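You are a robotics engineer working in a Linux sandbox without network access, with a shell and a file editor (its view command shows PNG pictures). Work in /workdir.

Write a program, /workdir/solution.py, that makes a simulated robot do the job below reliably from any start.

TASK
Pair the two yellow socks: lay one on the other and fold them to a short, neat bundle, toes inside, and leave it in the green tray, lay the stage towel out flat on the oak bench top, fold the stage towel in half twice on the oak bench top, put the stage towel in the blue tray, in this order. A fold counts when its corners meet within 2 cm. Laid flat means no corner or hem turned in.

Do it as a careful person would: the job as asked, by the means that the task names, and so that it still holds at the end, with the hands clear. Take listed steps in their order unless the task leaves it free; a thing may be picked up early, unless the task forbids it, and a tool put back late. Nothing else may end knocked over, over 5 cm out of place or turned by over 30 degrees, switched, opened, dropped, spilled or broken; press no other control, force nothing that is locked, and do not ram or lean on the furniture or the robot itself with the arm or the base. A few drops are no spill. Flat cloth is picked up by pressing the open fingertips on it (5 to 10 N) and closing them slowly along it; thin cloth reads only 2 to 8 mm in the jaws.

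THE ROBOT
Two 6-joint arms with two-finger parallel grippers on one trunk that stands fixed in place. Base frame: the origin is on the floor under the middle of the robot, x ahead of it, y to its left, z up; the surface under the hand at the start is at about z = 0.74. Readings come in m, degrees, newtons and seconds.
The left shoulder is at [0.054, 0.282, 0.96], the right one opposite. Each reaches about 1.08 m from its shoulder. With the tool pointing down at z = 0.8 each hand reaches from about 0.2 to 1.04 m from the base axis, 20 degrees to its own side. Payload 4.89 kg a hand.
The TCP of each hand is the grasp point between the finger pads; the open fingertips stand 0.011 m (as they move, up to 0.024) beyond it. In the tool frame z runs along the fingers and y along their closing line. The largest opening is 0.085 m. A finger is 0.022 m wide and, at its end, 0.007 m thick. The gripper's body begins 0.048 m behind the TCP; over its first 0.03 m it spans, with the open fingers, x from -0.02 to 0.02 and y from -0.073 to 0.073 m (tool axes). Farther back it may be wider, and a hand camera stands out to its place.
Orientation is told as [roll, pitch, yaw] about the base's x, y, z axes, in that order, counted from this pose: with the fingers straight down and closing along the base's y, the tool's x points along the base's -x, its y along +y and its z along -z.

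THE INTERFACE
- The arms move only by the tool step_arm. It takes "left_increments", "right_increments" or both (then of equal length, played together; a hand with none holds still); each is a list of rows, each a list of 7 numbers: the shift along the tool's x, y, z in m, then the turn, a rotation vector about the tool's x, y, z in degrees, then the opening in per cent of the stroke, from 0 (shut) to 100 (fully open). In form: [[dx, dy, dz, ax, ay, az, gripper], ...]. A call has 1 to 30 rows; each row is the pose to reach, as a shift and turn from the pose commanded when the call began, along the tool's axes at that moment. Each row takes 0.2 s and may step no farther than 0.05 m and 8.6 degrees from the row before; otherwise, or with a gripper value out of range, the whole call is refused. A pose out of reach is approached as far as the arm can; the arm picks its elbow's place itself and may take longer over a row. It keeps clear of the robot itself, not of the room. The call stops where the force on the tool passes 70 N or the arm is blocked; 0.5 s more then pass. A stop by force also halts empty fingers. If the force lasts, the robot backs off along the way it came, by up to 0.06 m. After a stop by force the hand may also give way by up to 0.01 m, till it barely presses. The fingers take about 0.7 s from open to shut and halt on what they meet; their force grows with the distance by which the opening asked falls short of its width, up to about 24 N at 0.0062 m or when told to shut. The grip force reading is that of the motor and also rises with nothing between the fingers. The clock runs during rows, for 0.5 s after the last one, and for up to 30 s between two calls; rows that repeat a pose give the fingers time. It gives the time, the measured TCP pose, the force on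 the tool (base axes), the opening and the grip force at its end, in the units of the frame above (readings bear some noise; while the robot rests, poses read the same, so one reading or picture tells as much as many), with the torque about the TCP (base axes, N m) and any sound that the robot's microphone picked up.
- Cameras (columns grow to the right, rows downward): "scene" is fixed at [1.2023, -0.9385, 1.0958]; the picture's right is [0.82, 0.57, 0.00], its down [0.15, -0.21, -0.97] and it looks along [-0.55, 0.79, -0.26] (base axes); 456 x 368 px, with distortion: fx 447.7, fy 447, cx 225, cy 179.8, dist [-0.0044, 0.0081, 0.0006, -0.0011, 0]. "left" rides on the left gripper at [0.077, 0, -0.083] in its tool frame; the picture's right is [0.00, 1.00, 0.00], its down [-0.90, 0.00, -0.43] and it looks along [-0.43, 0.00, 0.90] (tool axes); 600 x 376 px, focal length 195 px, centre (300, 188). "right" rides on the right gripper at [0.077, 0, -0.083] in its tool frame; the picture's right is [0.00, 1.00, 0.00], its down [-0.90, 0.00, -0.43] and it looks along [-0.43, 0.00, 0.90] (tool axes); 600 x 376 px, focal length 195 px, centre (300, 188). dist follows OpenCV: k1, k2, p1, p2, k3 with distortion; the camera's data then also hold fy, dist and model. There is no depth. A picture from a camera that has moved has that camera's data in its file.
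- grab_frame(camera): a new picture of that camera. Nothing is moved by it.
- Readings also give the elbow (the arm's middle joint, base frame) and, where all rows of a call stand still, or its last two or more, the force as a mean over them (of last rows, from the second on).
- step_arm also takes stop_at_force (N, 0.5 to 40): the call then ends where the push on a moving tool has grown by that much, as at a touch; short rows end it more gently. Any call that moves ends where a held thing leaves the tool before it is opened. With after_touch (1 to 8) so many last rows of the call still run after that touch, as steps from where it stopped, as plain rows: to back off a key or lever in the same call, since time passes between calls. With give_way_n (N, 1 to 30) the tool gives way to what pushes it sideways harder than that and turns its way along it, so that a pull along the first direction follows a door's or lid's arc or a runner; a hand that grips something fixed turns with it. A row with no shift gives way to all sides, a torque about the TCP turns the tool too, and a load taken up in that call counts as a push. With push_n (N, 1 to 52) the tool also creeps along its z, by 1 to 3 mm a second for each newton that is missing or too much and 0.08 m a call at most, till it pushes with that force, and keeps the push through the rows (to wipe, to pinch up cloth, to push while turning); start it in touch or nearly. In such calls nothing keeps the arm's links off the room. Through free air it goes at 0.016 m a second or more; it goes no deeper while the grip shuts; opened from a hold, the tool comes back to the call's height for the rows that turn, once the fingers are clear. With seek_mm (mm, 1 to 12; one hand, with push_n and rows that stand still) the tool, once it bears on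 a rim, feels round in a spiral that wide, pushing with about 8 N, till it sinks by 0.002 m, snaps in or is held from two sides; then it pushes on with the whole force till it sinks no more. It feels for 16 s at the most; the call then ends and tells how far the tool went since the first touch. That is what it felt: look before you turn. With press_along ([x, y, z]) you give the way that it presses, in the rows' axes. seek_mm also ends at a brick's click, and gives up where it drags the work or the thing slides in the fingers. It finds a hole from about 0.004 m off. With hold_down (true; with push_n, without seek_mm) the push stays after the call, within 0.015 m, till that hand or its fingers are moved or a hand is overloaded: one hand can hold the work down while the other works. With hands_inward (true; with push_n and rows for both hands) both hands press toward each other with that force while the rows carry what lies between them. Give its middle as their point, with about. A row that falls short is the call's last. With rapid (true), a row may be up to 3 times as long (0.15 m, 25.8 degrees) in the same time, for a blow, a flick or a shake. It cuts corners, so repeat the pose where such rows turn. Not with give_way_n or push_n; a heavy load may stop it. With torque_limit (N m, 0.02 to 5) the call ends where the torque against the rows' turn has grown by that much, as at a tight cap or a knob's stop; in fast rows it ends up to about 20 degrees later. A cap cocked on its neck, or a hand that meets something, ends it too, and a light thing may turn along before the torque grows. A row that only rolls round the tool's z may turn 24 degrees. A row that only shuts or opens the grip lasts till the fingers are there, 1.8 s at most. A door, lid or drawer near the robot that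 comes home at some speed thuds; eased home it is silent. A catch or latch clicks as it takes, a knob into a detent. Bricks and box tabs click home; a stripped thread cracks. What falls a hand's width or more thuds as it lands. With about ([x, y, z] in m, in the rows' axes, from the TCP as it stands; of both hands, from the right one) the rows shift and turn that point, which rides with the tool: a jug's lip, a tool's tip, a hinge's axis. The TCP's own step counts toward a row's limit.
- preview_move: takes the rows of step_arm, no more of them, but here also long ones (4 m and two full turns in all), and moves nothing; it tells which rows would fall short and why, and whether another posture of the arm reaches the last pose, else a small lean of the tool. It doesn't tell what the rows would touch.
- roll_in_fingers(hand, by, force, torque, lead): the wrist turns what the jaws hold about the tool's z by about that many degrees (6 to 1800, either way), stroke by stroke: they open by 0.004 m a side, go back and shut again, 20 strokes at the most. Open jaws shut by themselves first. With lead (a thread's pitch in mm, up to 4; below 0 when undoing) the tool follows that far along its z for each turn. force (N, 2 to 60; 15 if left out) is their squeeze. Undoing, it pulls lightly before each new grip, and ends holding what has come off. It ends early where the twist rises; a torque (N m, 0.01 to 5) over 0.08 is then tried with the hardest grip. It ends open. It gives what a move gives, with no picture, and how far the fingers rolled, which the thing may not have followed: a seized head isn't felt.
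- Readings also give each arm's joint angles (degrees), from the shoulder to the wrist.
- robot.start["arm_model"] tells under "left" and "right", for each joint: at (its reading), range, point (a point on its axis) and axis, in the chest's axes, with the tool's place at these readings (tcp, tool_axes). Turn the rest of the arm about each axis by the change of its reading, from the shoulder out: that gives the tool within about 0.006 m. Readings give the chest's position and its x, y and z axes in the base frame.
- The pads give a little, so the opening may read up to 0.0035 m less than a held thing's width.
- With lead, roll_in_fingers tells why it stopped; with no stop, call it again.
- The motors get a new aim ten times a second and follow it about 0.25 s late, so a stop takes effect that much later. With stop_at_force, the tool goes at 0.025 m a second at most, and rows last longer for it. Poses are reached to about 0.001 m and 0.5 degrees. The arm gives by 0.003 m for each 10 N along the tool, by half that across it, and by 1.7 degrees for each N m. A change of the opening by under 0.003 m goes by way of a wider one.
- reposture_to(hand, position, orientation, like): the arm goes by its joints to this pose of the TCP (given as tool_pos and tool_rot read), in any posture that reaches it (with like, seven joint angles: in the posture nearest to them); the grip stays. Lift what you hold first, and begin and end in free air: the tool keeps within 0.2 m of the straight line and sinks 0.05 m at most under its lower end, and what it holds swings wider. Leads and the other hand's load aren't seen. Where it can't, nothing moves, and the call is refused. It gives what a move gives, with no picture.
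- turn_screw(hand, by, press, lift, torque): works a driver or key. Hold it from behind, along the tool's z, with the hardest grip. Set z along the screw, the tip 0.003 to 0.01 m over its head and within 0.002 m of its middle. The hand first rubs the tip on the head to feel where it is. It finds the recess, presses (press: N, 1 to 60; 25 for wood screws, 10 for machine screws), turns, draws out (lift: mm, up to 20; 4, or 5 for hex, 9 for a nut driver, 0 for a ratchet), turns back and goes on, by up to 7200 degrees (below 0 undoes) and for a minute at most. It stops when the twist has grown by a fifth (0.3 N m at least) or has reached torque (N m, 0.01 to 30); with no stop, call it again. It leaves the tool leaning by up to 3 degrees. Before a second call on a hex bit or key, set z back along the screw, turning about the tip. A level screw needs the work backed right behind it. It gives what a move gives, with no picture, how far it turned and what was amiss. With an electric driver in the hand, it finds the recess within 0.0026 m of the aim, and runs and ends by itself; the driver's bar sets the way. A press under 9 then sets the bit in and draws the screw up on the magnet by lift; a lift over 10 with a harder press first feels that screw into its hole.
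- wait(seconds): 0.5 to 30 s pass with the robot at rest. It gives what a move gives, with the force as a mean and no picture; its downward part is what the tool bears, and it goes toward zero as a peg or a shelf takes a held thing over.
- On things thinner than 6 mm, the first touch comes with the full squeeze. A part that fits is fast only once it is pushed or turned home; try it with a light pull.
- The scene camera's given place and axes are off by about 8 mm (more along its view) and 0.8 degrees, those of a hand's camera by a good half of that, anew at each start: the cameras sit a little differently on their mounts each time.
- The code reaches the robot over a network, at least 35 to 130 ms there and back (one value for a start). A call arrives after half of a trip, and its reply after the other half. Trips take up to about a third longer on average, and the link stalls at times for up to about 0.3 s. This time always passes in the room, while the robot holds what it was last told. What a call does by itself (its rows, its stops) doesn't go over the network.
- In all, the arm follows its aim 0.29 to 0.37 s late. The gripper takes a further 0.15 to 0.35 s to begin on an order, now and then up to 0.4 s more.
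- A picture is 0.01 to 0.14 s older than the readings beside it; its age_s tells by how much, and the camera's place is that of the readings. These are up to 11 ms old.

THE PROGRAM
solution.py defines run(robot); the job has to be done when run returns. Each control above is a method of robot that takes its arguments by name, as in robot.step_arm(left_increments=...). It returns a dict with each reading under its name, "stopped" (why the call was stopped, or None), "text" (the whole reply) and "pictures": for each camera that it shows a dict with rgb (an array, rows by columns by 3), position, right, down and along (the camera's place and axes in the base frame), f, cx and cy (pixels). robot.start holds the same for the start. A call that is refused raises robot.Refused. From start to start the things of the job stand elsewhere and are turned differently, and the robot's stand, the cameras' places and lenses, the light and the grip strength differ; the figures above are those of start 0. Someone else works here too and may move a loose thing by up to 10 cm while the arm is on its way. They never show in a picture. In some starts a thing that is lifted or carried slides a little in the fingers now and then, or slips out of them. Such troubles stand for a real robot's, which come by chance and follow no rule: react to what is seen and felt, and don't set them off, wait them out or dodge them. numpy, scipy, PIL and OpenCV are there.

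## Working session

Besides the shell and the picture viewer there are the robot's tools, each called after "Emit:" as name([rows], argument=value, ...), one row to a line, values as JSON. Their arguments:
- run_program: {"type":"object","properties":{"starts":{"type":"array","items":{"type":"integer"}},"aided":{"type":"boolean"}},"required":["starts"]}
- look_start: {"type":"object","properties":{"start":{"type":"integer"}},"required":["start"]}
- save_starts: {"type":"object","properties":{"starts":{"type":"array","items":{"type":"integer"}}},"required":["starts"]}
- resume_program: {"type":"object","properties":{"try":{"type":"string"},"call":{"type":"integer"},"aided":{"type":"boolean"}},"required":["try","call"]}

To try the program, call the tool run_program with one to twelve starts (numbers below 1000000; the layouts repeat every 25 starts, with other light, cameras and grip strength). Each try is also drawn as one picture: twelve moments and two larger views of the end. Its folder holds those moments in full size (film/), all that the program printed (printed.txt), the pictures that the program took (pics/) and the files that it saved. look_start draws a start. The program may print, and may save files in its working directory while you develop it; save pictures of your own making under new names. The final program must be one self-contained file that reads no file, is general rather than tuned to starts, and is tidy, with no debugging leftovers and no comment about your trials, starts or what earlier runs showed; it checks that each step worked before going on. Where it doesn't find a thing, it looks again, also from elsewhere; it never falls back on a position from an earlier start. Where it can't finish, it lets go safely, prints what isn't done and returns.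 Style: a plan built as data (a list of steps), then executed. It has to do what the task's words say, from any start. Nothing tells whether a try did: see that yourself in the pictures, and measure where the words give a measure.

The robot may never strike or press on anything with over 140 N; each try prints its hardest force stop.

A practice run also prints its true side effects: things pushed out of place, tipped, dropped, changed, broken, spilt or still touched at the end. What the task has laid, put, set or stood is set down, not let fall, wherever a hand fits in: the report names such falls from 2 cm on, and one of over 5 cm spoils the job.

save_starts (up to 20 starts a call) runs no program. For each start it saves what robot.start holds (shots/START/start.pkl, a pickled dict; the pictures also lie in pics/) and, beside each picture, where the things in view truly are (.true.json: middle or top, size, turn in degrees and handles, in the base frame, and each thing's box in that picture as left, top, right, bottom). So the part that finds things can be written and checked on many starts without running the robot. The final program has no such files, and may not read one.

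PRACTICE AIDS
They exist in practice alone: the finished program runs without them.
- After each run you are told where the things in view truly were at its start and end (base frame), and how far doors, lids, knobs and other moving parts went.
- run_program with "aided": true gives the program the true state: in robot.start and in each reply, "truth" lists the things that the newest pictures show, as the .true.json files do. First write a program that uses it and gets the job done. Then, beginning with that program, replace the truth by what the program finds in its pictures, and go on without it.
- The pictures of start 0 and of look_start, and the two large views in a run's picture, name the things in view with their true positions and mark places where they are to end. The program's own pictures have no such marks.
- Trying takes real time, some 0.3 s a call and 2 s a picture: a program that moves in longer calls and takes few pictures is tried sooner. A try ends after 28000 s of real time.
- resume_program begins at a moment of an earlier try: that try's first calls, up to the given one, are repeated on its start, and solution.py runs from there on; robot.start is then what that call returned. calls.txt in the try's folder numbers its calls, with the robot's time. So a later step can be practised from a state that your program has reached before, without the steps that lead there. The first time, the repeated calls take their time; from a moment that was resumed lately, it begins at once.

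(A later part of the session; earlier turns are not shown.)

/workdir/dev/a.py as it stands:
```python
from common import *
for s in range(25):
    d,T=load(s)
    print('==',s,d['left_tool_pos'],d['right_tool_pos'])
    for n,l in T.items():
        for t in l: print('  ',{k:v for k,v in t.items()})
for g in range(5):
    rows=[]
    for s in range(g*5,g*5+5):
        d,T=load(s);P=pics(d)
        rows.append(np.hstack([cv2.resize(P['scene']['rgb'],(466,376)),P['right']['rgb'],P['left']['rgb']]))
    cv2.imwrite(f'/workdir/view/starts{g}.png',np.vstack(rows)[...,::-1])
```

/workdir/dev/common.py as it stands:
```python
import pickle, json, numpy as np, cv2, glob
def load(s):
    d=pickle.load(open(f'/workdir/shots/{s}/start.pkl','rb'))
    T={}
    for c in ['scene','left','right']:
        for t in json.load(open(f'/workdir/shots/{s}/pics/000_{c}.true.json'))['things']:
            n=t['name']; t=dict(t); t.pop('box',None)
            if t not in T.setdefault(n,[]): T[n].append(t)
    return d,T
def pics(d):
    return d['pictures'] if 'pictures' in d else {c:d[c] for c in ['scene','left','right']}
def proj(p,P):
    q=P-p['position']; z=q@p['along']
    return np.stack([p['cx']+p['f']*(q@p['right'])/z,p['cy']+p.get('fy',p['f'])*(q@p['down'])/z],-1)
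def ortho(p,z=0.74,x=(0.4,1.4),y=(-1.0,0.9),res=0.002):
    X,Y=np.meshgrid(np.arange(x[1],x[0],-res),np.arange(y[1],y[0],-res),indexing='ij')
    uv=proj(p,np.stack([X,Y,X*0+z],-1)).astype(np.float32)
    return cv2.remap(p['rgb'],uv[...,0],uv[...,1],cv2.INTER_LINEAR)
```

```bash
cd /workdir/dev; python3 a.py > /tmp/a.txt; tail -75 /tmp/a.txt | cut -c1-220; ls ../view
```

```text
   {'name': 'yellow sock', 'centre': [0.68, -0.193, 0.742], 'corners': [[0.716, -0.371, 0.745], [0.78, -0.031, 0.745], [0.719, -0.023, 0.745], [0.637, -0.39, 0.742]], 'top_z': 0.749}
   {'name': 'yellow sock', 'centre': [0.891, -0.151, 0.743], 'corners': [[0.919, -0.33, 0.746], [0.995, 0.006, 0.746], [0.935, 0.017, 0.743], [0.84, -0.346, 0.742]], 'top_z': 0.75}
   {'name': 'stage towel', 'centre': [0.809, 0.252, 0.768], 'corners': [[0.917, 0.141, 0.747], [0.929, 0.297, 0.772], [0.729, 0.32, 0.749], [0.64, 0.163, 0.754]], 'top_z': 0.827}
   {'name': 'oak bench top', 'top': [0.949, -0.3, 0.74], 'size': [1.49, 0.789], 'yaw': -90.0}
   {'name': 'blue tray inside', 'top': [0.696, -0.563, 0.744], 'size': [0.28, 0.22], 'yaw': -85.0}
   {'name': 'grey basket', 'centre': [0.828, 0.259, 0.775], 'size': [0.34, 0.47, 0.07], 'yaw': -88.0, 'tilt': 0, 'foot_top_z': [0.74, 0.81]}
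   {'name': 'blue tray', 'centre': [0.696, -0.563, 0.757], 'size': [0.29, 0.23, 0.035], 'yaw': -85.0, 'tilt': 0, 'foot_top_z': [0.74, 0.775]}
== 17 [0.6625, 0.372, 1.0581] [0.5314, -0.178, 1.0902]
   {'name': 'green tray inside', 'top': [0.945, -0.352, 0.744], 'size': [0.19, 0.16], 'yaw': -98.0}
   {'name': 'yellow sock', 'centre': [0.73, -0.098, 0.742], 'corners': [[0.716, -0.271, 0.745], [0.746, 0.103, 0.742], [0.67, 0.073, 0.745], [0.654, -0.272, 0.744]], 'top_z': 0.749}
   {'name': 'yellow sock', 'centre': [0.939, -0.063, 0.743], 'corners': [[0.882, -0.224, 0.745], [1.006, 0.127, 0.742], [0.925, 0.118, 0.746], [0.823, -0.212, 0.746]], 'top_z': 0.751}
   {'name': 'stage towel', 'centre': [0.809, 0.352, 0.768], 'corners': [[0.914, 0.24, 0.747], [0.929, 0.394, 0.772], [0.729, 0.419, 0.75], [0.645, 0.26, 0.754]], 'top_z': 0.826}
   {'name': 'oak bench top', 'top': [0.949, -0.2, 0.74], 'size': [1.49, 0.789], 'yaw': -90.0}
   {'name': 'blue tray inside', 'top': [0.709, -0.496, 0.744], 'size': [0.28, 0.22], 'yaw': -88.0}
   {'name': 'grey basket', 'centre': [0.813, 0.326, 0.775], 'size': [0.34, 0.47, 0.07], 'yaw': -86.0, 'tilt': 0, 'foot_top_z': [0.74, 0.81]}
== 18 [0.6693, 0.2395, 1.0521] [0.5381, -0.1571, 1.0876]
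   {'name': 'green tray inside', 'top': [0.935, -0.43, 0.744], 'size': [0.19, 0.16], 'yaw': -93.0}
   {'name': 'yellow sock', 'centre': [0.89, -0.065, 0.742], 'corners': [[0.925, -0.243, 0.745], [0.99, 0.097, 0.745], [0.929, 0.105, 0.745], [0.847, -0.262, 0.742]], 'top_z': 0.749}
   {'name': 'yellow sock', 'centre': [0.73, -0.059, 0.743], 'corners': [[0.69, -0.237, 0.745], [0.768, -0.257, 0.742], [0.695, 0.11, 0.744], [0.635, 0.104, 0.746]], 'top_z': 0.75}
   {'name': 'stage towel', 'centre': [0.808, 0.352, 0.767], 'corners': [[0.918, 0.246, 0.748], [0.937, 0.389, 0.784], [0.728, 0.42, 0.749], [0.642, 0.259, 0.754]], 'top_z': 0.827}
   {'name': 'oak bench top', 'top': [0.949, -0.2, 0.74], 'size': [1.49, 0.789], 'yaw': -90.0}
   {'name': 'blue tray inside', 'top': [0.705, -0.476, 0.744], 'size': [0.28, 0.22], 'yaw': -88.0}
   {'name': 'grey basket', 'centre': [0.834, 0.341, 0.775], 'size': [0.34, 0.47, 0.07], 'yaw': -94.0, 'tilt': 0, 'foot_top_z': [0.74, 0.81]}
== 19 [0.6273, 0.3321, 1.08] [0.5373, -0.159, 1.0899]
   {'name': 'green tray inside', 'top': [0.943, -0.372, 0.744], 'size': [0.19, 0.16], 'yaw': -94.0}
   {'name': 'yellow sock', 'centre': [0.939, 0.017, 0.742], 'corners': [[0.915, -0.163, 0.745], [0.995, -0.177, 0.742], [0.89, 0.183, 0.745], [0.829, 0.171, 0.745]], 'top_z': 0.749}
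   {'name': 'yellow sock', 'centre': [0.68, -0.041, 0.743], 'corners': [[0.73, -0.215, 0.746], [0.764, 0.128, 0.746], [0.703, 0.132, 0.742], [0.654, -0.241, 0.742]], 'top_z': 0.751}
   {'name': 'stage towel', 'centre': [0.809, 0.403, 0.768], 'corners': [[0.915, 0.291, 0.747], [0.937, 0.438, 0.783], [0.729, 0.47, 0.751], [0.646, 0.311, 0.754]], 'top_z': 0.826}
   {'name': 'oak bench top', 'top': [0.949, -0.15, 0.74], 'size': [1.49, 0.789], 'yaw': -90.0}
   {'name': 'blue tray inside', 'top': [0.691, -0.416, 0.744], 'size': [0.28, 0.22], 'yaw': -90.0}
   {'name': 'grey basket', 'centre': [0.852, 0.404, 0.775], 'size': [0.34, 0.47, 0.07], 'yaw': -90.0, 'tilt': 0, 'foot_top_z': [0.74, 0.81]}
== 20 [0.5172, 0.2161, 1.0911] [0.5307, -0.1804, 1.1019]
   {'name': 'green tray inside', 'top': [0.936, -0.431, 0.744], 'size': [0.19, 0.16], 'yaw': -91.0}
   {'name': 'yellow sock', 'centre': [0.891, -0.078, 0.742], 'corners': [[0.935, -0.246, 0.745], [0.996, -0.236, 0.745], [0.92, 0.101, 0.746], [0.841, 0.117, 0.742]], 'top_z': 0.749}
   {'name': 'yellow sock', 'centre': [0.729, -0.05, 0.743], 'corners': [[0.68, -0.215, 0.744], [0.782, 0.145, 0.742], [0.702, 0.13, 0.745], [0.624, -0.207, 0.746]], 'top_z': 0.751}
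   {'name': 'stage towel', 'centre': [0.809, 0.352, 0.767], 'corners': [[0.918, 0.245, 0.747], [0.937, 0.39, 0.784], [0.728, 0.42, 0.751], [0.642, 0.253, 0.753]], 'top_z': 0.826}
   {'name': 'oak bench top', 'top': [0.949, -0.2, 0.74], 'size': [1.49, 0.789], 'yaw': -90.0}
   {'name': 'blue tray inside', 'top': [0.704, -0.49, 0.744], 'size': [0.28, 0.22], 'yaw': -90.0}
== 21 [0.628, 0.2365, 1.0843] [0.6704, -0.3228, 1.0575]
   {'name': 'green tray inside', 'top': [0.942, -0.393, 0.744], 'size': [0.19, 0.16], 'yaw': -87.0}
   {'name': 'yellow sock', 'centre': [0.73, -0.06, 0.742], 'corners': [[0.717, -0.233, 0.745], [0.745, 0.142, 0.742], [0.67, 0.111, 0.745], [0.655, -0.234, 0.745]], 'top_z': 0.749}
   {'name': 'yellow sock', 'centre': [0.94, -0.051, 0.743], 'corners': [[0.913, -0.222, 0.743], [0.971, 0.149, 0.742], [0.893, 0.125, 0.746], [0.854, -0.219, 0.746]], 'top_z': 0.751}
   {'name': 'stage towel', 'centre': [0.809, 0.353, 0.768], 'corners': [[0.916, 0.244, 0.747], [0.929, 0.398, 0.772], [0.729, 0.419, 0.75], [0.644, 0.262, 0.754]], 'top_z': 0.827}
   {'name': 'oak bench top', 'top': [0.949, -0.2, 0.74], 'size': [1.49, 0.789], 'yaw': -90.0}
   {'name': 'blue tray inside', 'top': [0.699, -0.416, 0.744], 'size': [0.28, 0.22], 'yaw': -90.0}
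   {'name': 'blue tray', 'centre': [0.699, -0.416, 0.757], 'size': [0.29, 0.23, 0.035], 'yaw': -90.0, 'tilt': 0, 'foot_top_z': [0.74, 0.775]}
   {'name': 'grey basket', 'centre': [0.818, 0.352, 0.775], 'size': [0.34, 0.47, 0.07], 'yaw': -95.0, 'tilt': 0, 'foot_top_z': [0.74, 0.81]}
   {'name': 'green tray', 'centre': [0.942, -0.393, 0.757], 'size': [0.2, 0.17, 0.035], 'yaw': -87.0, 'tilt': 0, 'foot_top_z': [0.74, 0.775]}
== 22 [0.6542, 0.2605, 1.0461] [0.5839, -0.2564, 1.003]
   {'name': 'green tray inside', 'top': [0.93, -0.418, 0.744], 'size': [0.19, 0.16], 'yaw': -94.0}
   {'name': 'yellow sock', 'centre': [0.681, -0.082, 0.742], 'corners': [[0.726, -0.25, 0.745], [0.787, -0.239, 0.745], [0.708, 0.097, 0.745], [0.629, 0.113, 0.742]], 'top_z': 0.749}
   {'name': 'yellow sock', 'centre': [0.939, -0.074, 0.743], 'corners': [[0.88, -0.237, 0.742], [1.005, 0.117, 0.742], [0.925, 0.107, 0.746], [0.825, -0.224, 0.747]], 'top_z': 0.751}
   {'name': 'stage towel', 'centre': [0.81, 0.353, 0.767], 'corners': [[0.921, 0.249, 0.748], [0.929, 0.398, 0.772], [0.729, 0.421, 0.75], [0.642, 0.26, 0.752]], 'top_z': 0.826}
   {'name': 'oak bench top', 'top': [0.949, -0.2, 0.74], 'size': [1.49, 0.789], 'yaw': -90.0}
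   {'name': 'blue tray inside', 'top': [0.687, -0.449, 0.744], 'size': [0.28, 0.22], 'yaw': -88.0}
   {'name': 'blue tray', 'centre': [0.687, -0.449, 0.757], 'size': [0.29, 0.23, 0.035], 'yaw': -88.0, 'tilt': 0, 'foot_top_z': [0.74, 0.775]}
   {'name': 'grey basket', 'centre': [0.815, 0.356, 0.775], 'size': [0.34, 0.47, 0.07], 'yaw': -90.0, 'tilt': 0, 'foot_top_z': [0.74, 0.81]}
== 23 [0.5934, 0.2799, 1.0578] [0.5952, -0.3566, 1.0709]
   {'name': 'green tray inside', 'top': [0.944, -0.47, 0.744], 'size': [0.19, 0.16], 'yaw': -84.0}
   {'name': 'yellow sock', 'centre': [0.891, -0.095, 0.742], 'corners': [[0.917, -0.274, 0.745], [0.998, 0.062, 0.744], [0.937, 0.072, 0.745], [0.838, -0.29, 0.742]], 'top_z': 0.749}
   {'name': 'yellow sock', 'centre': [0.68, -0.134, 0.743], 'corners': [[0.715, -0.312, 0.746], [0.78, 0.027, 0.746], [0.72, 0.035, 0.743], [0.636, -0.331, 0.742]], 'top_z': 0.75}
   {'name': 'stage towel', 'centre': [0.808, 0.302, 0.768], 'corners': [[0.916, 0.19, 0.747], [0.937, 0.338, 0.783], [0.729, 0.37, 0.75], [0.642, 0.208, 0.754]], 'top_z': 0.827}
   {'name': 'oak bench top', 'top': [0.95, -0.25, 0.74], 'size': [1.49, 0.789], 'yaw': -90.0}
   {'name': 'blue tray inside', 'top': [0.698, -0.552, 0.744], 'size': [0.28, 0.22], 'yaw': -89.0}
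   {'name': 'grey basket', 'centre': [0.827, 0.326, 0.775], 'size': [0.34, 0.47, 0.07], 'yaw': -89.0, 'tilt': 0, 'foot_top_z': [0.74, 0.81]}
   {'name': 'blue tray', 'centre': [0.698, -0.552, 0.757], 'size': [0.29, 0.23, 0.035], 'yaw': -89.0, 'tilt': 0, 'foot_top_z': [0.74, 0.775]}
== 24 [0.5605, 0.2829, 1.0139] [0.5469, -0.1223, 1.0177]
   {'name': 'green tray inside', 'top': [0.93, -0.38, 0.744], 'size': [0.19, 0.16], 'yaw': -90.0}
   {'name': 'yellow sock', 'centre': [0.729, -0.028, 0.742], 'corners': [[0.672, -0.192, 0.745], [0.793, 0.163, 0.742], [0.713, 0.153, 0.745], [0.612, -0.178, 0.745]], 'top_z': 0.749}
   {'name': 'yellow sock', 'centre': [0.94, -0.012, 0.743], 'corners': [[0.91, -0.183, 0.743], [0.974, 0.187, 0.742], [0.896, 0.164, 0.746], [0.849, -0.178, 0.746]], 'top_z': 0.75}
   {'name': 'stage towel', 'centre': [0.809, 0.402, 0.767], 'corners': [[0.917, 0.293, 0.747], [0.938, 0.444, 0.783], [0.729, 0.47, 0.751], [0.645, 0.307, 0.754]], 'top_z': 0.826}
   {'name': 'oak bench top', 'top': [0.949, -0.15, 0.74], 'size': [1.49, 0.789], 'yaw': -90.0}
   {'name': 'blue tray inside', 'top': [0.707, -0.427, 0.744], 'size': [0.28, 0.22], 'yaw': -92.0}
   {'name': 'grey basket', 'centre': [0.816, 0.407, 0.775], 'size': [0.34, 0.47, 0.07], 'yaw': -89.0, 'tilt': 0, 'foot_top_z': [0.74, 0.81]}
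   {'name': 'blue tray', 'centre': [0.707, -0.427, 0.757], 'size': [0.29, 0.23, 0.035], 'yaw': -92.0, 'tilt': 0, 'foot_top_z': [0.74, 0.775]}
starts0.png
starts1.png
starts2.png
starts3.png
starts4.png
```

View /workdir/view/starts0.png

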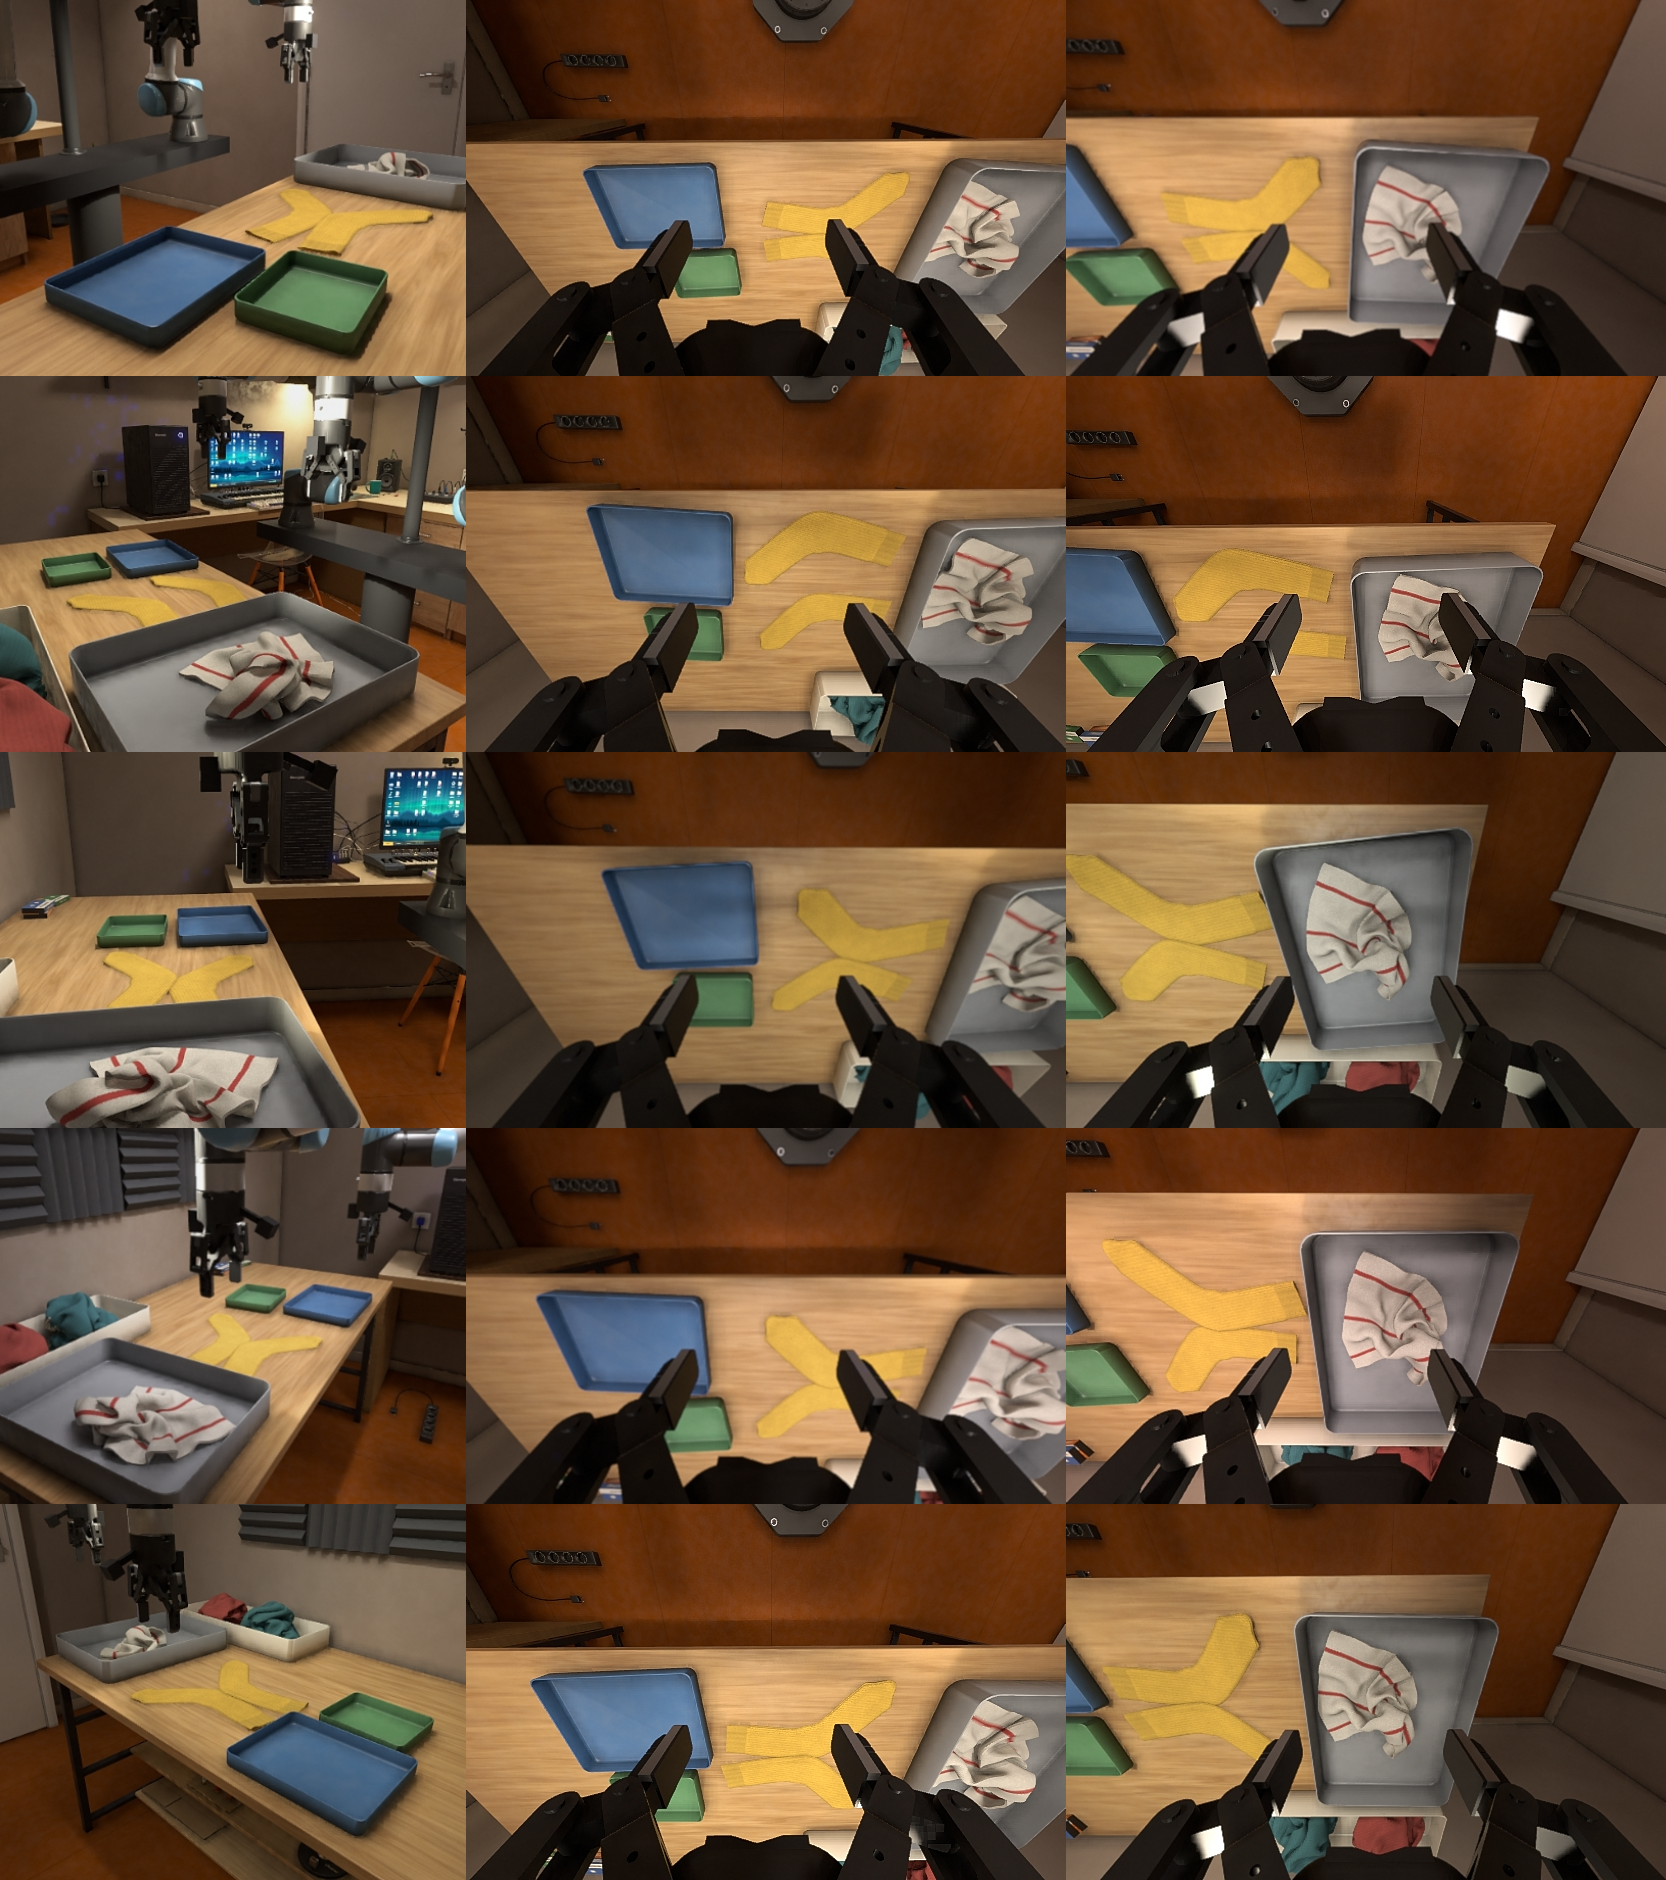

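View /workdir/view/starts1.png

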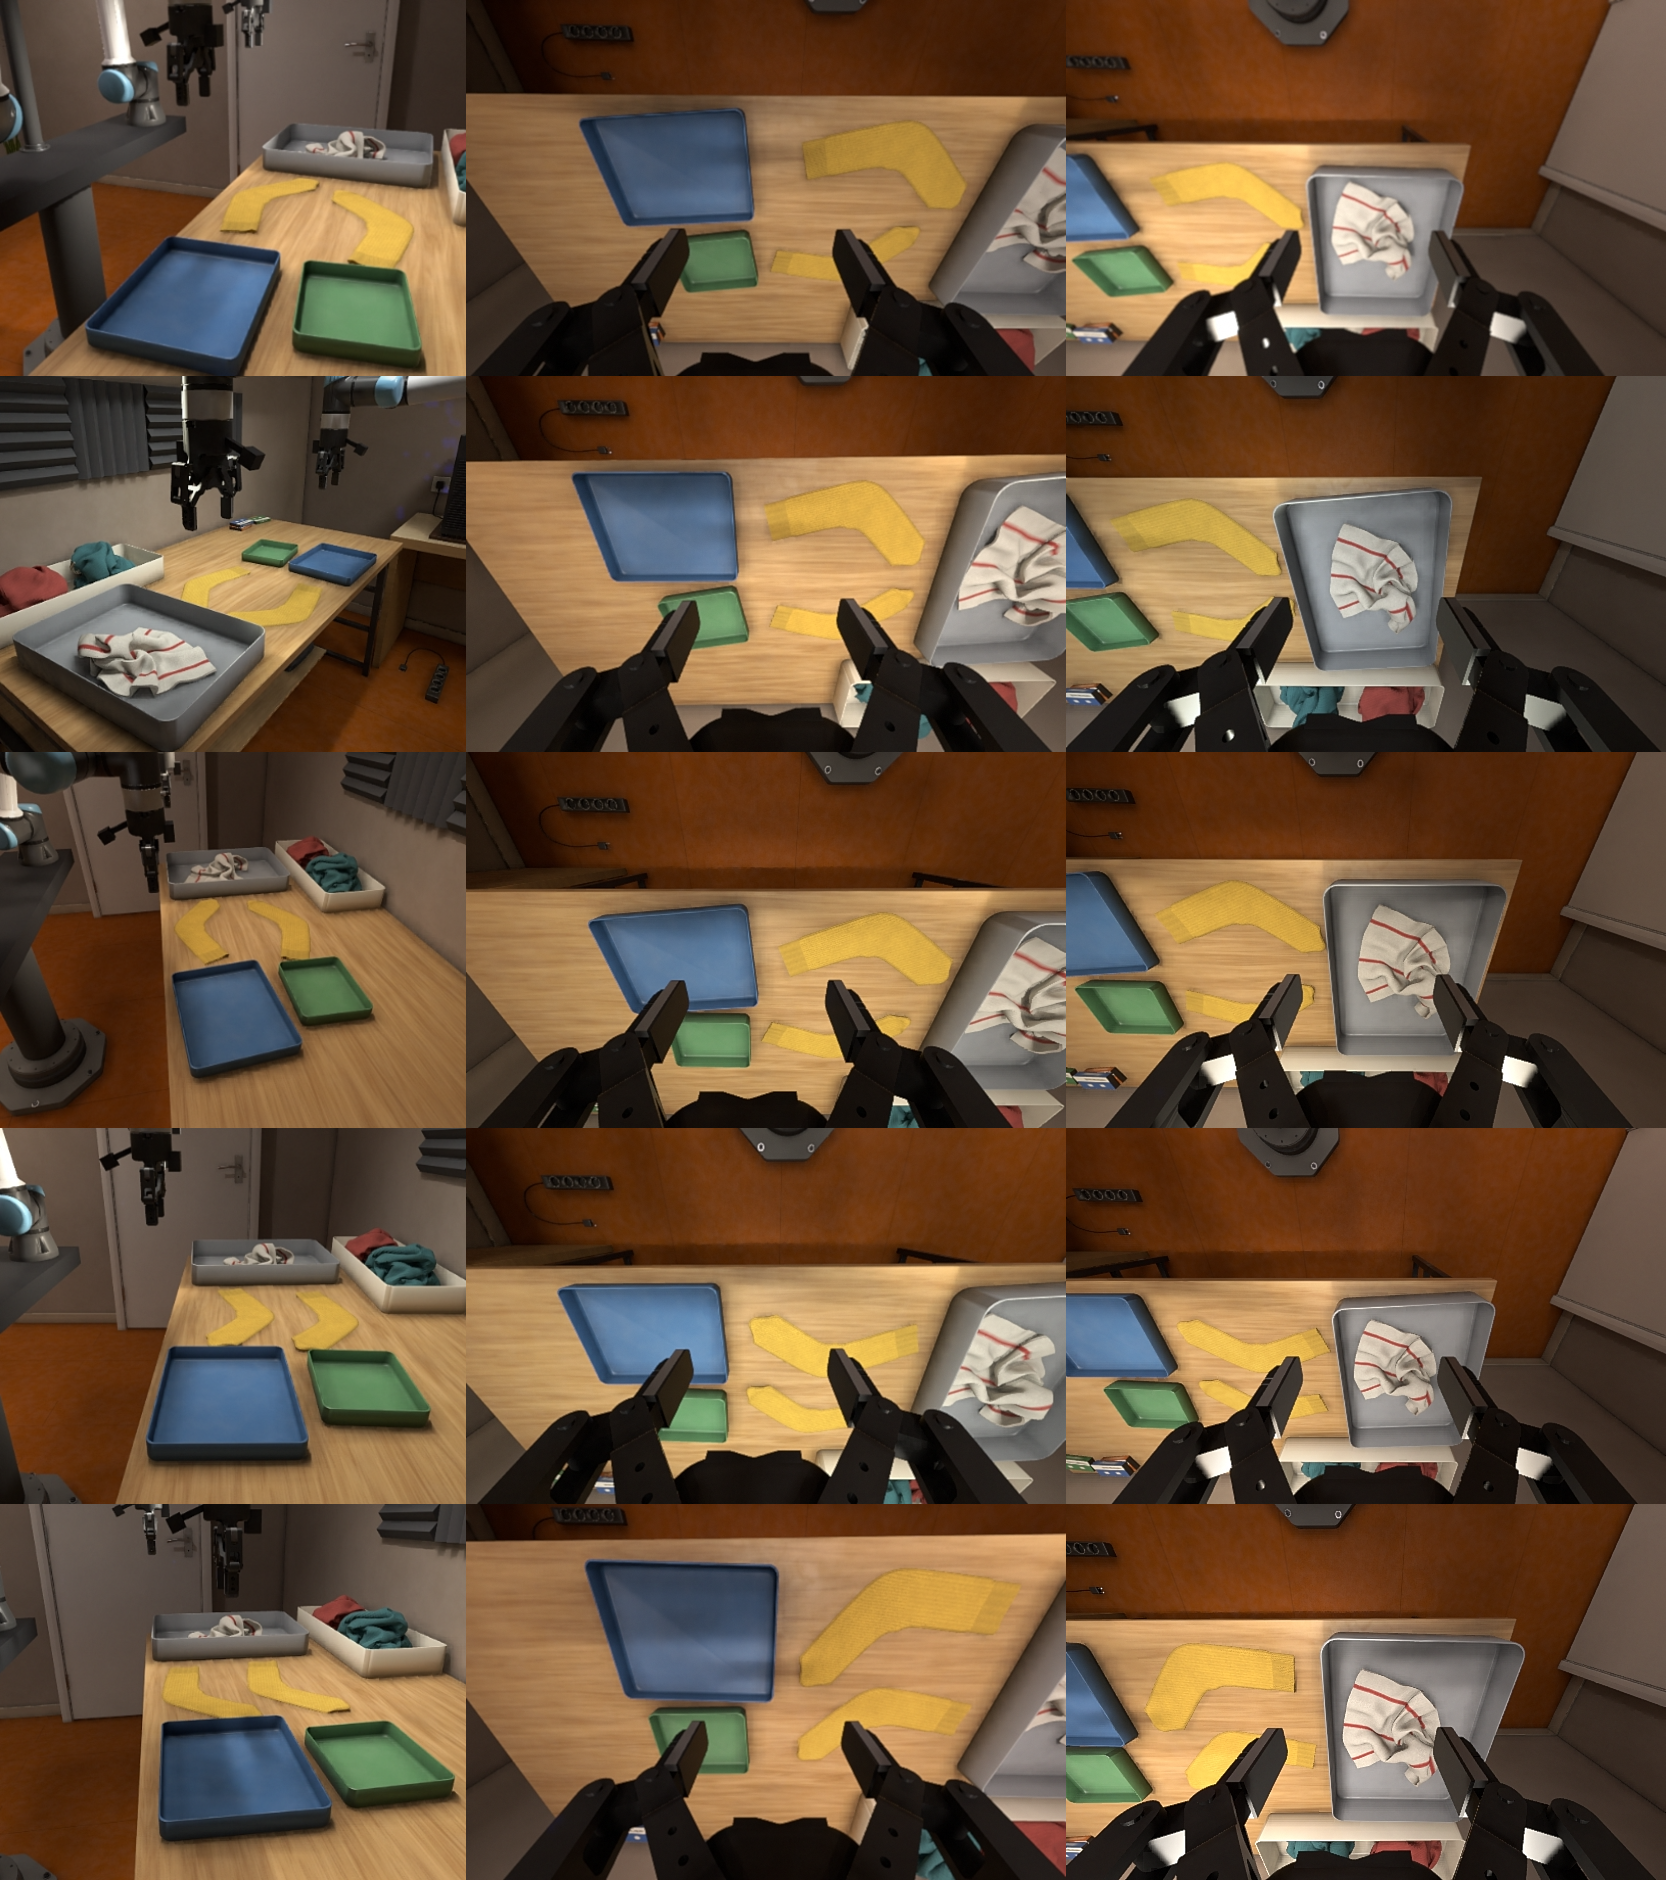

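```bash
cd /workdir/dev; cat > b.py <<'E'
from common import *
ims=[]
for s in range(25):
    d,T=load(s);P=pics(d)
    y0=T['oak bench top'][0]['top'][1]
    im=ortho(P['right'],x=(0.5,1.2),y=(y0-0.5,y0+0.45),res=0.0025).copy()
    im2=ortho(P['left'],x=(0.5,1.2),y=(y0-0.5,y0+0.45),res=0.0025).copy()
    dark=im.max(-1)<70
    im[dark]=im2[dark]
    cv2.putText(im,str(s),(5,20),0,0.7,(255,255,255),2)
    ims.append(im[:280,:380])
cv2.imwrite('/workdir/view/ortho.png',np.vstack([np.hstack(ims[i*5:i*5+5]) for i in range(5)])[...,::-1])
E
python3 b.py
```

```text
(no output)
```

View /workdir/view/ortho.png

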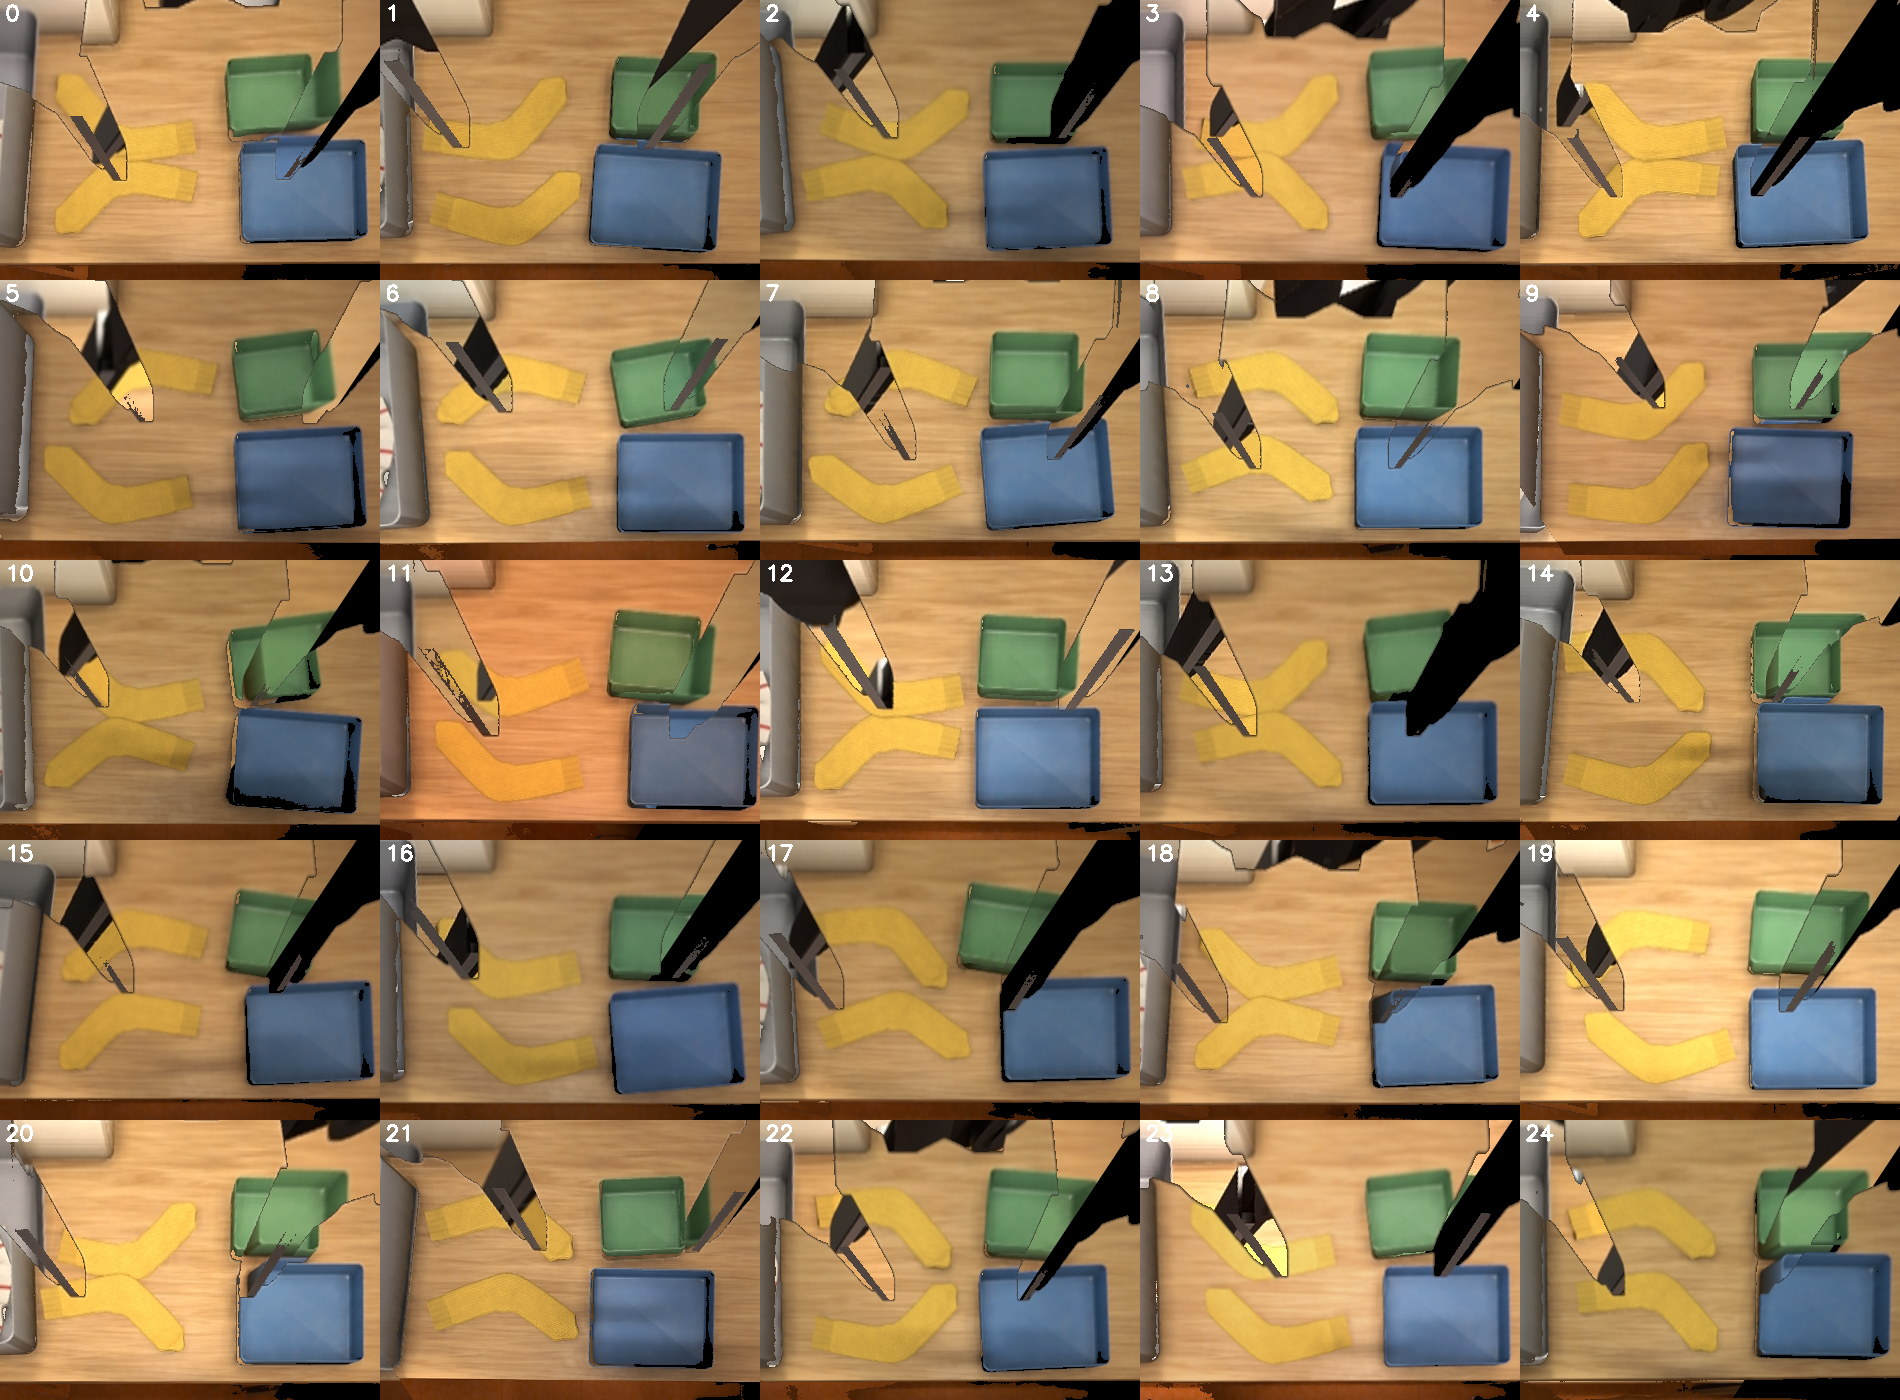

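```bash
cd /workdir/dev; cat > lib0.py <<'E'
import time, pickle, os
import numpy as np
import cv2
from scipy.spatial.transform import Rotation, Slerp

DOWN = np.diag([-1.0, 1.0, -1.0])
SIDES = ("left", "right")

def rot_of(rpy):
    return Rotation.from_euler("xyz", rpy, degrees=True).as_matrix() @ DOWN

def pose_rot(yaw=0.0, lean=0.0, toward=0.0):
    """fingers down, turned by yaw, then tips leaned by `lean` degrees toward the heading `toward`."""
    a = np.radians(toward)
    axis = np.array([np.sin(a), -np.cos(a), 0.0])
    return Rotation.from_rotvec(axis * np.radians(lean)).as_matrix() @ rot_of([0, 0, yaw])

class Arms:
    def __init__(s, robot):
        s.robot = robot
        s.last = robot.start
        s.pos, s.rot, s.grip = {}, {}, {}
        for h in SIDES:
            s.sync(h)
            g = s.last[h + "_finger_gap"]
            s.grip[h] = 0.0 if g < 0.03 and s.last[h + "_grip_force"] > 5 else min(100.0, g / 0.085 * 100)
        s.n = 0
    def at(s, h): return np.array(s.last[h + "_tool_pos"], float)
    def force(s, h): return np.array(s.last[h + "_wrist_force"], float)
    def gap(s, h): return s.last[h + "_finger_gap"]
    def sync(s, h):
        s.pos[h] = s.at(h); s.rot[h] = rot_of(s.last[h + "_tool_rot"])
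    def play(s, paths, **kw):
        n = max(len(p) for p in paths.values())
        for i in range(0, n, 30):
            args = {}
            ends = {}
            for h, p in paths.items():
                rows = []
                for k in range(i, min(n, i + 30)):
                    P, R, g = p[min(k, len(p) - 1)]
                    d = s.rot[h].T @ (np.asarray(P) - s.pos[h])
                    w = Rotation.from_matrix(s.rot[h].T @ R).as_rotvec(degrees=True)
                    rows.append([round(float(v), 5) for v in (*d, *w, np.clip(g, 0, 100))])
                args[h + "_increments"] = rows
                ends[h] = (np.array(P, float), R, g)
            t0 = time.time()
            s.last = s.robot.step_arm(**args, **kw)
            for h in paths:
                s.pos[h], s.rot[h], s.grip[h] = ends[h]
            print(f"[{s.last['t']:.1f}s real {time.time()-t0:.1f}]", kw or '', s.last["stopped"] or '', *[
                f"{h[0]}: {s.at(h)} err {np.round((s.at(h)-s.pos[h])*1000,1)} F {s.force(h)} gap {s.gap(h)} gf {s.last[h+'_grip_force']}" for h in paths], flush=True)
            for h in paths:
                if s.last["stopped"] or "push_n" in kw or np.linalg.norm(s.at(h) - s.pos[h]) > 0.012:
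                    s.pos[h] = s.at(h) - s.force(h) * 0.0003 * np.array([.5, .5, 1])
            if s.last["stopped"]:
                break
        return s.last
    def line(s, start, goal, n):
        P0, R0, g0 = start
        P1, R1, g1 = goal
        w = Rotation.from_matrix(R1 @ R0.T).as_rotvec()
        return [(P0 + (P1 - P0) * t, Rotation.from_rotvec(w * t).as_matrix() @ R0, g0 + (g1 - g0) * t) for t in np.arange(1, n + 1) / n]
    def go(s, *legs, step=0.04, turn=8.0, **kw):
        """each leg: {hand: (pos, rot, grip)}; None keeps."""
        hands = {h for leg in legs for h in leg if h in SIDES}
        cur = {h: (s.pos[h], s.rot[h], s.grip[h]) for h in hands}
        paths = {h: [] for h in hands}
        for leg in legs:
            goal = {}
            n = leg.get("rows", 1)
            for h in hands:
                P, R, g = (tuple(leg.get(h, ())) + (None,) * 3)[:3]
                goal[h] = (cur[h][0] if P is None else np.array(P, float), cur[h][1] if R is None else R, cur[h][2] if g is None else g)
                ang = np.degrees(Rotation.from_matrix(goal[h][1] @ cur[h][1].T).magnitude())
                n = max(n, int(np.ceil(np.linalg.norm(goal[h][0] - cur[h][0]) / leg.get("step", step))), int(np.ceil(ang / turn)))
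            for h in hands:
                paths[h] += s.line(cur[h], goal[h], n)
            cur = goal
        return s.play(paths, **kw)
    def look(s, cam, tag=None):
        t0 = time.time()
        r = s.robot.grab_frame(camera=cam)
        s.last = {**s.last, **r}
        p = r["pictures"][cam]
        s.n += 1
        with open(f"v{s.n:03d}_{cam}_{tag or ''}.pkl", "wb") as f:
            pickle.dump(dict(p, truth=r.get("truth"), tool=(s.at(cam), s.last[cam+"_tool_rot"]) if cam in SIDES else None), f)
        print("look", s.n, cam, tag, f"real {time.time()-t0:.1f}")
        return p

def things(reply, name):
    t = reply["truth"]
    if isinstance(t, dict): t = t.get("things", t)
    return [x for x in t if x["name"] == name]
E
cat > e1.py <<'E'
def run(robot):
    print(robot.start.keys()); print(robot.start.get("truth")); print(os.getcwd(), os.listdir('.'))
    A = Arms(robot)
    r = A.go({"left": ([0.8, 0.40, 1.0], pose_rot(0)), "right": ([0.80, -0.0, 1.05], pose_rot(0))})
    print(r.keys(), r["text"], r.get("pictures", {}).keys())
    A.look("left"); A.look("right")
    print(A.last["truth"])
    # pinch the towel's near corner, lift, look
    A.go({"left": ([0.66, 0.325, 0.80], pose_rot(-50), 60), "right": ([0.75, -0.15, 1.0], pose_rot(0))})
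    A.look("left")
    A.go({"left": ([0.66, 0.325, 0.75],)}, stop_at_force=4)
    print(A.last["text"])
    A.play({"left": [(A.pos["left"], A.rot["left"], g) for g in np.linspace(60, 0, 12)]}, push_n=7)
    print(A.last["text"])
    A.look("left")
    A.go({"left": ([0.66, 0.325, 0.85],)}, {"left": ([0.7, 0.35, 1.25],)})
    A.look("left"); A.look("scene")
    A.go({"left": ([0.75, 0.1, 1.25],), "right": ([0.75, -0.25, 1.1], pose_rot(90, 60, 90))})
    A.look("right"); A.look("scene")
    print(A.last["truth"])
E
cat lib0.py e1.py > ../solution.py
```

```text
(no output)
```

Emit:
run_program(starts=[0], aided=true)

```text
start 0: the program ran to its end; ended at 24 s after 14 calls; force stops 0; side effects: stage towel is still touched; picture: runs/004_start0/film.png
truly, at the start (base frame, m): green tray inside top [0.943, -0.358, 0.744], turned -87.0 degrees; yellow sock middle [0.729, 0.008, 0.742]; yellow sock middle [0.891, 0.009, 0.743]; stage towel middle [0.809, 0.403, 0.768]; oak bench top top [0.949, -0.15, 0.74], turned -90.0 degrees; blue tray inside top [0.711, -0.433, 0.744], turned -89.0 degrees; grey basket middle [0.832, 0.406, 0.775], turned -94.0 degrees
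truly, at the end (base frame, m): green tray inside top [0.943, -0.358, 0.744], turned -87.0 degrees; yellow sock middle [0.729, 0.008, 0.742]; yellow sock middle [0.891, 0.009, 0.743]; stage towel middle [0.748, 0.155, 0.987]; oak bench top top [0.949, -0.15, 0.74], turned -90.0 degrees; blue tray inside top [0.711, -0.433, 0.744], turned -89.0 degrees; blue tray middle [0.711, -0.433, 0.757], turned -89.0 degrees; green tray middle [0.943, -0.358, 0.757], turned -87.0 degrees
got
[16.3s real 23.8] {'push_n': 7}  l: [0.6604 0.3247 0.7715] err [ 0.8 -0.2  3.6] F [0.2 0.  7.5] gap 0.0065 gf 10.7
t: 16.3
left_tool_pos: [0.6604, 0.3247, 0.7715]
left_tool_rot: [0.2, 0.0, -49.9]
left_wrist_force: [0.2, 0.0, 7.5]
left_mean force: [0.53, 0.32, 7.36]
left_ft_torque: [0.1, 0.0, 0.01]
left_finger_gap: 0.0065
left_grip_force: 10.7
left_joint angles: [-3.6, 34.2, 0.0, 105.5, 139.7, 90.1, -53.6]
left_elbow: [0.2977, 0.4289, 1.3116]
right_tool_pos: [0.7499, -0.1498, 1.0002]
right_tool_rot: [0.0, 0.0, 0.0]
right_wrist_force: [0.4, 0.3, -0.3]
right_mean force: [-0.03, 0.0, 0.05]
right_ft_torque: [0.0, -0.03, 0.0]
right_finger_gap: 0.0851
right_grip_force: 0.0
right_joint angles: [11.0, 34.8, 0.0, 65.0, 99.8, 90.0, 11.0]
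right_elbow: [0.2968, -0.3654, 1.3101]
left joints allow a turn about the tool's z of: [120.0, -220.0]
chest position: [0.0, -0.0001, 0.9601]
chest axes: [[1.0, 0.0, 0.0002], [0.0, 1.0, 0.0001], [-0.0002, -0.0001, 1.0]]
look 4 left None real 2.1
[20.0s real 11.3]   l: [0.6993 0.3503 1.2499] err [-0.7  0.3 -0.1] F [ 0.6 -0.4 -1.2] gap 0.0049 gf 24.1
look 5 left None real 1.8
look 6 scene None real 1.3
[23.6s real 9.6]   l: [0.7399 0.1443 1.2491] err [-10.1  44.3  -0.9] F [-0.2  0.5 -0.1] gap 0.0049 gf 24.0 r: [ 0.7499 -0.2353  1.0865] err [ -0.1  14.7 -13.5] F [-0.6  0.8  0. ] gap 0.0851 gf 0.0
look 7 right None real 1.6
look 8 scene None real 1.4
[{'name': 'green tray inside', 'top': [0.943, -0.358, 0.744], 'size': [0.19, 0.16], 'yaw': -87.0}, {'name': 'yellow sock', 'centre': [0.729, 0.008, 0.742], 'corners': [[0.7, -0.171, 0.745], [0.78, -0.187, 0.742], [0.685, 0.176, 0.745], [0.624, 0.166, 0.745]], 'top_z': 0.749}, {'name': 'yellow sock', 'centre': [0.891, 0.009, 0.743], 'corners': [[0.909, -0.172, 0.745], [1.006, 0.159, 0.746], [0.946, 0.174, 0.742], [0.828, -0.183, 0.742]], 'top_z': 0.75}, {'name': 'stage towel', 'centre': [0.747, 0.155, 0.987], 'corners': [[0.789, 0.082, 0.95], [0.814, 0.23, 0.823], [0.737, 0.261, 0.785], [0.635, 0.116, 0.838]], 'top_z': 1.239}, {'name': 'oak bench top', 'top': [0.949, -0.15, 0.74], 'size': [1.49, 0.789], 'yaw': -90.0}, {'name': 'blue tray inside', 'top': [0.711, -0.433, 0.744], 'size': [0.28, 0.22], 'yaw': -89.0}, {'name': 'blue tray', 'centre': [0.711, -0.433, 0.757], 'size': [0.29, 0.23, 0.035], 'yaw': -89.0, 'tilt': 0, 'foot_top_z': [0.74, 0.775]}, {'name': 'green tray', 'centre': [0.943, -0.358, 0.757], 'size': [0.2, 0.17, 0.035], 'yaw': -87.0, 'tilt': 0, 'foot_top_z': [0.74, 0.775]}]
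```

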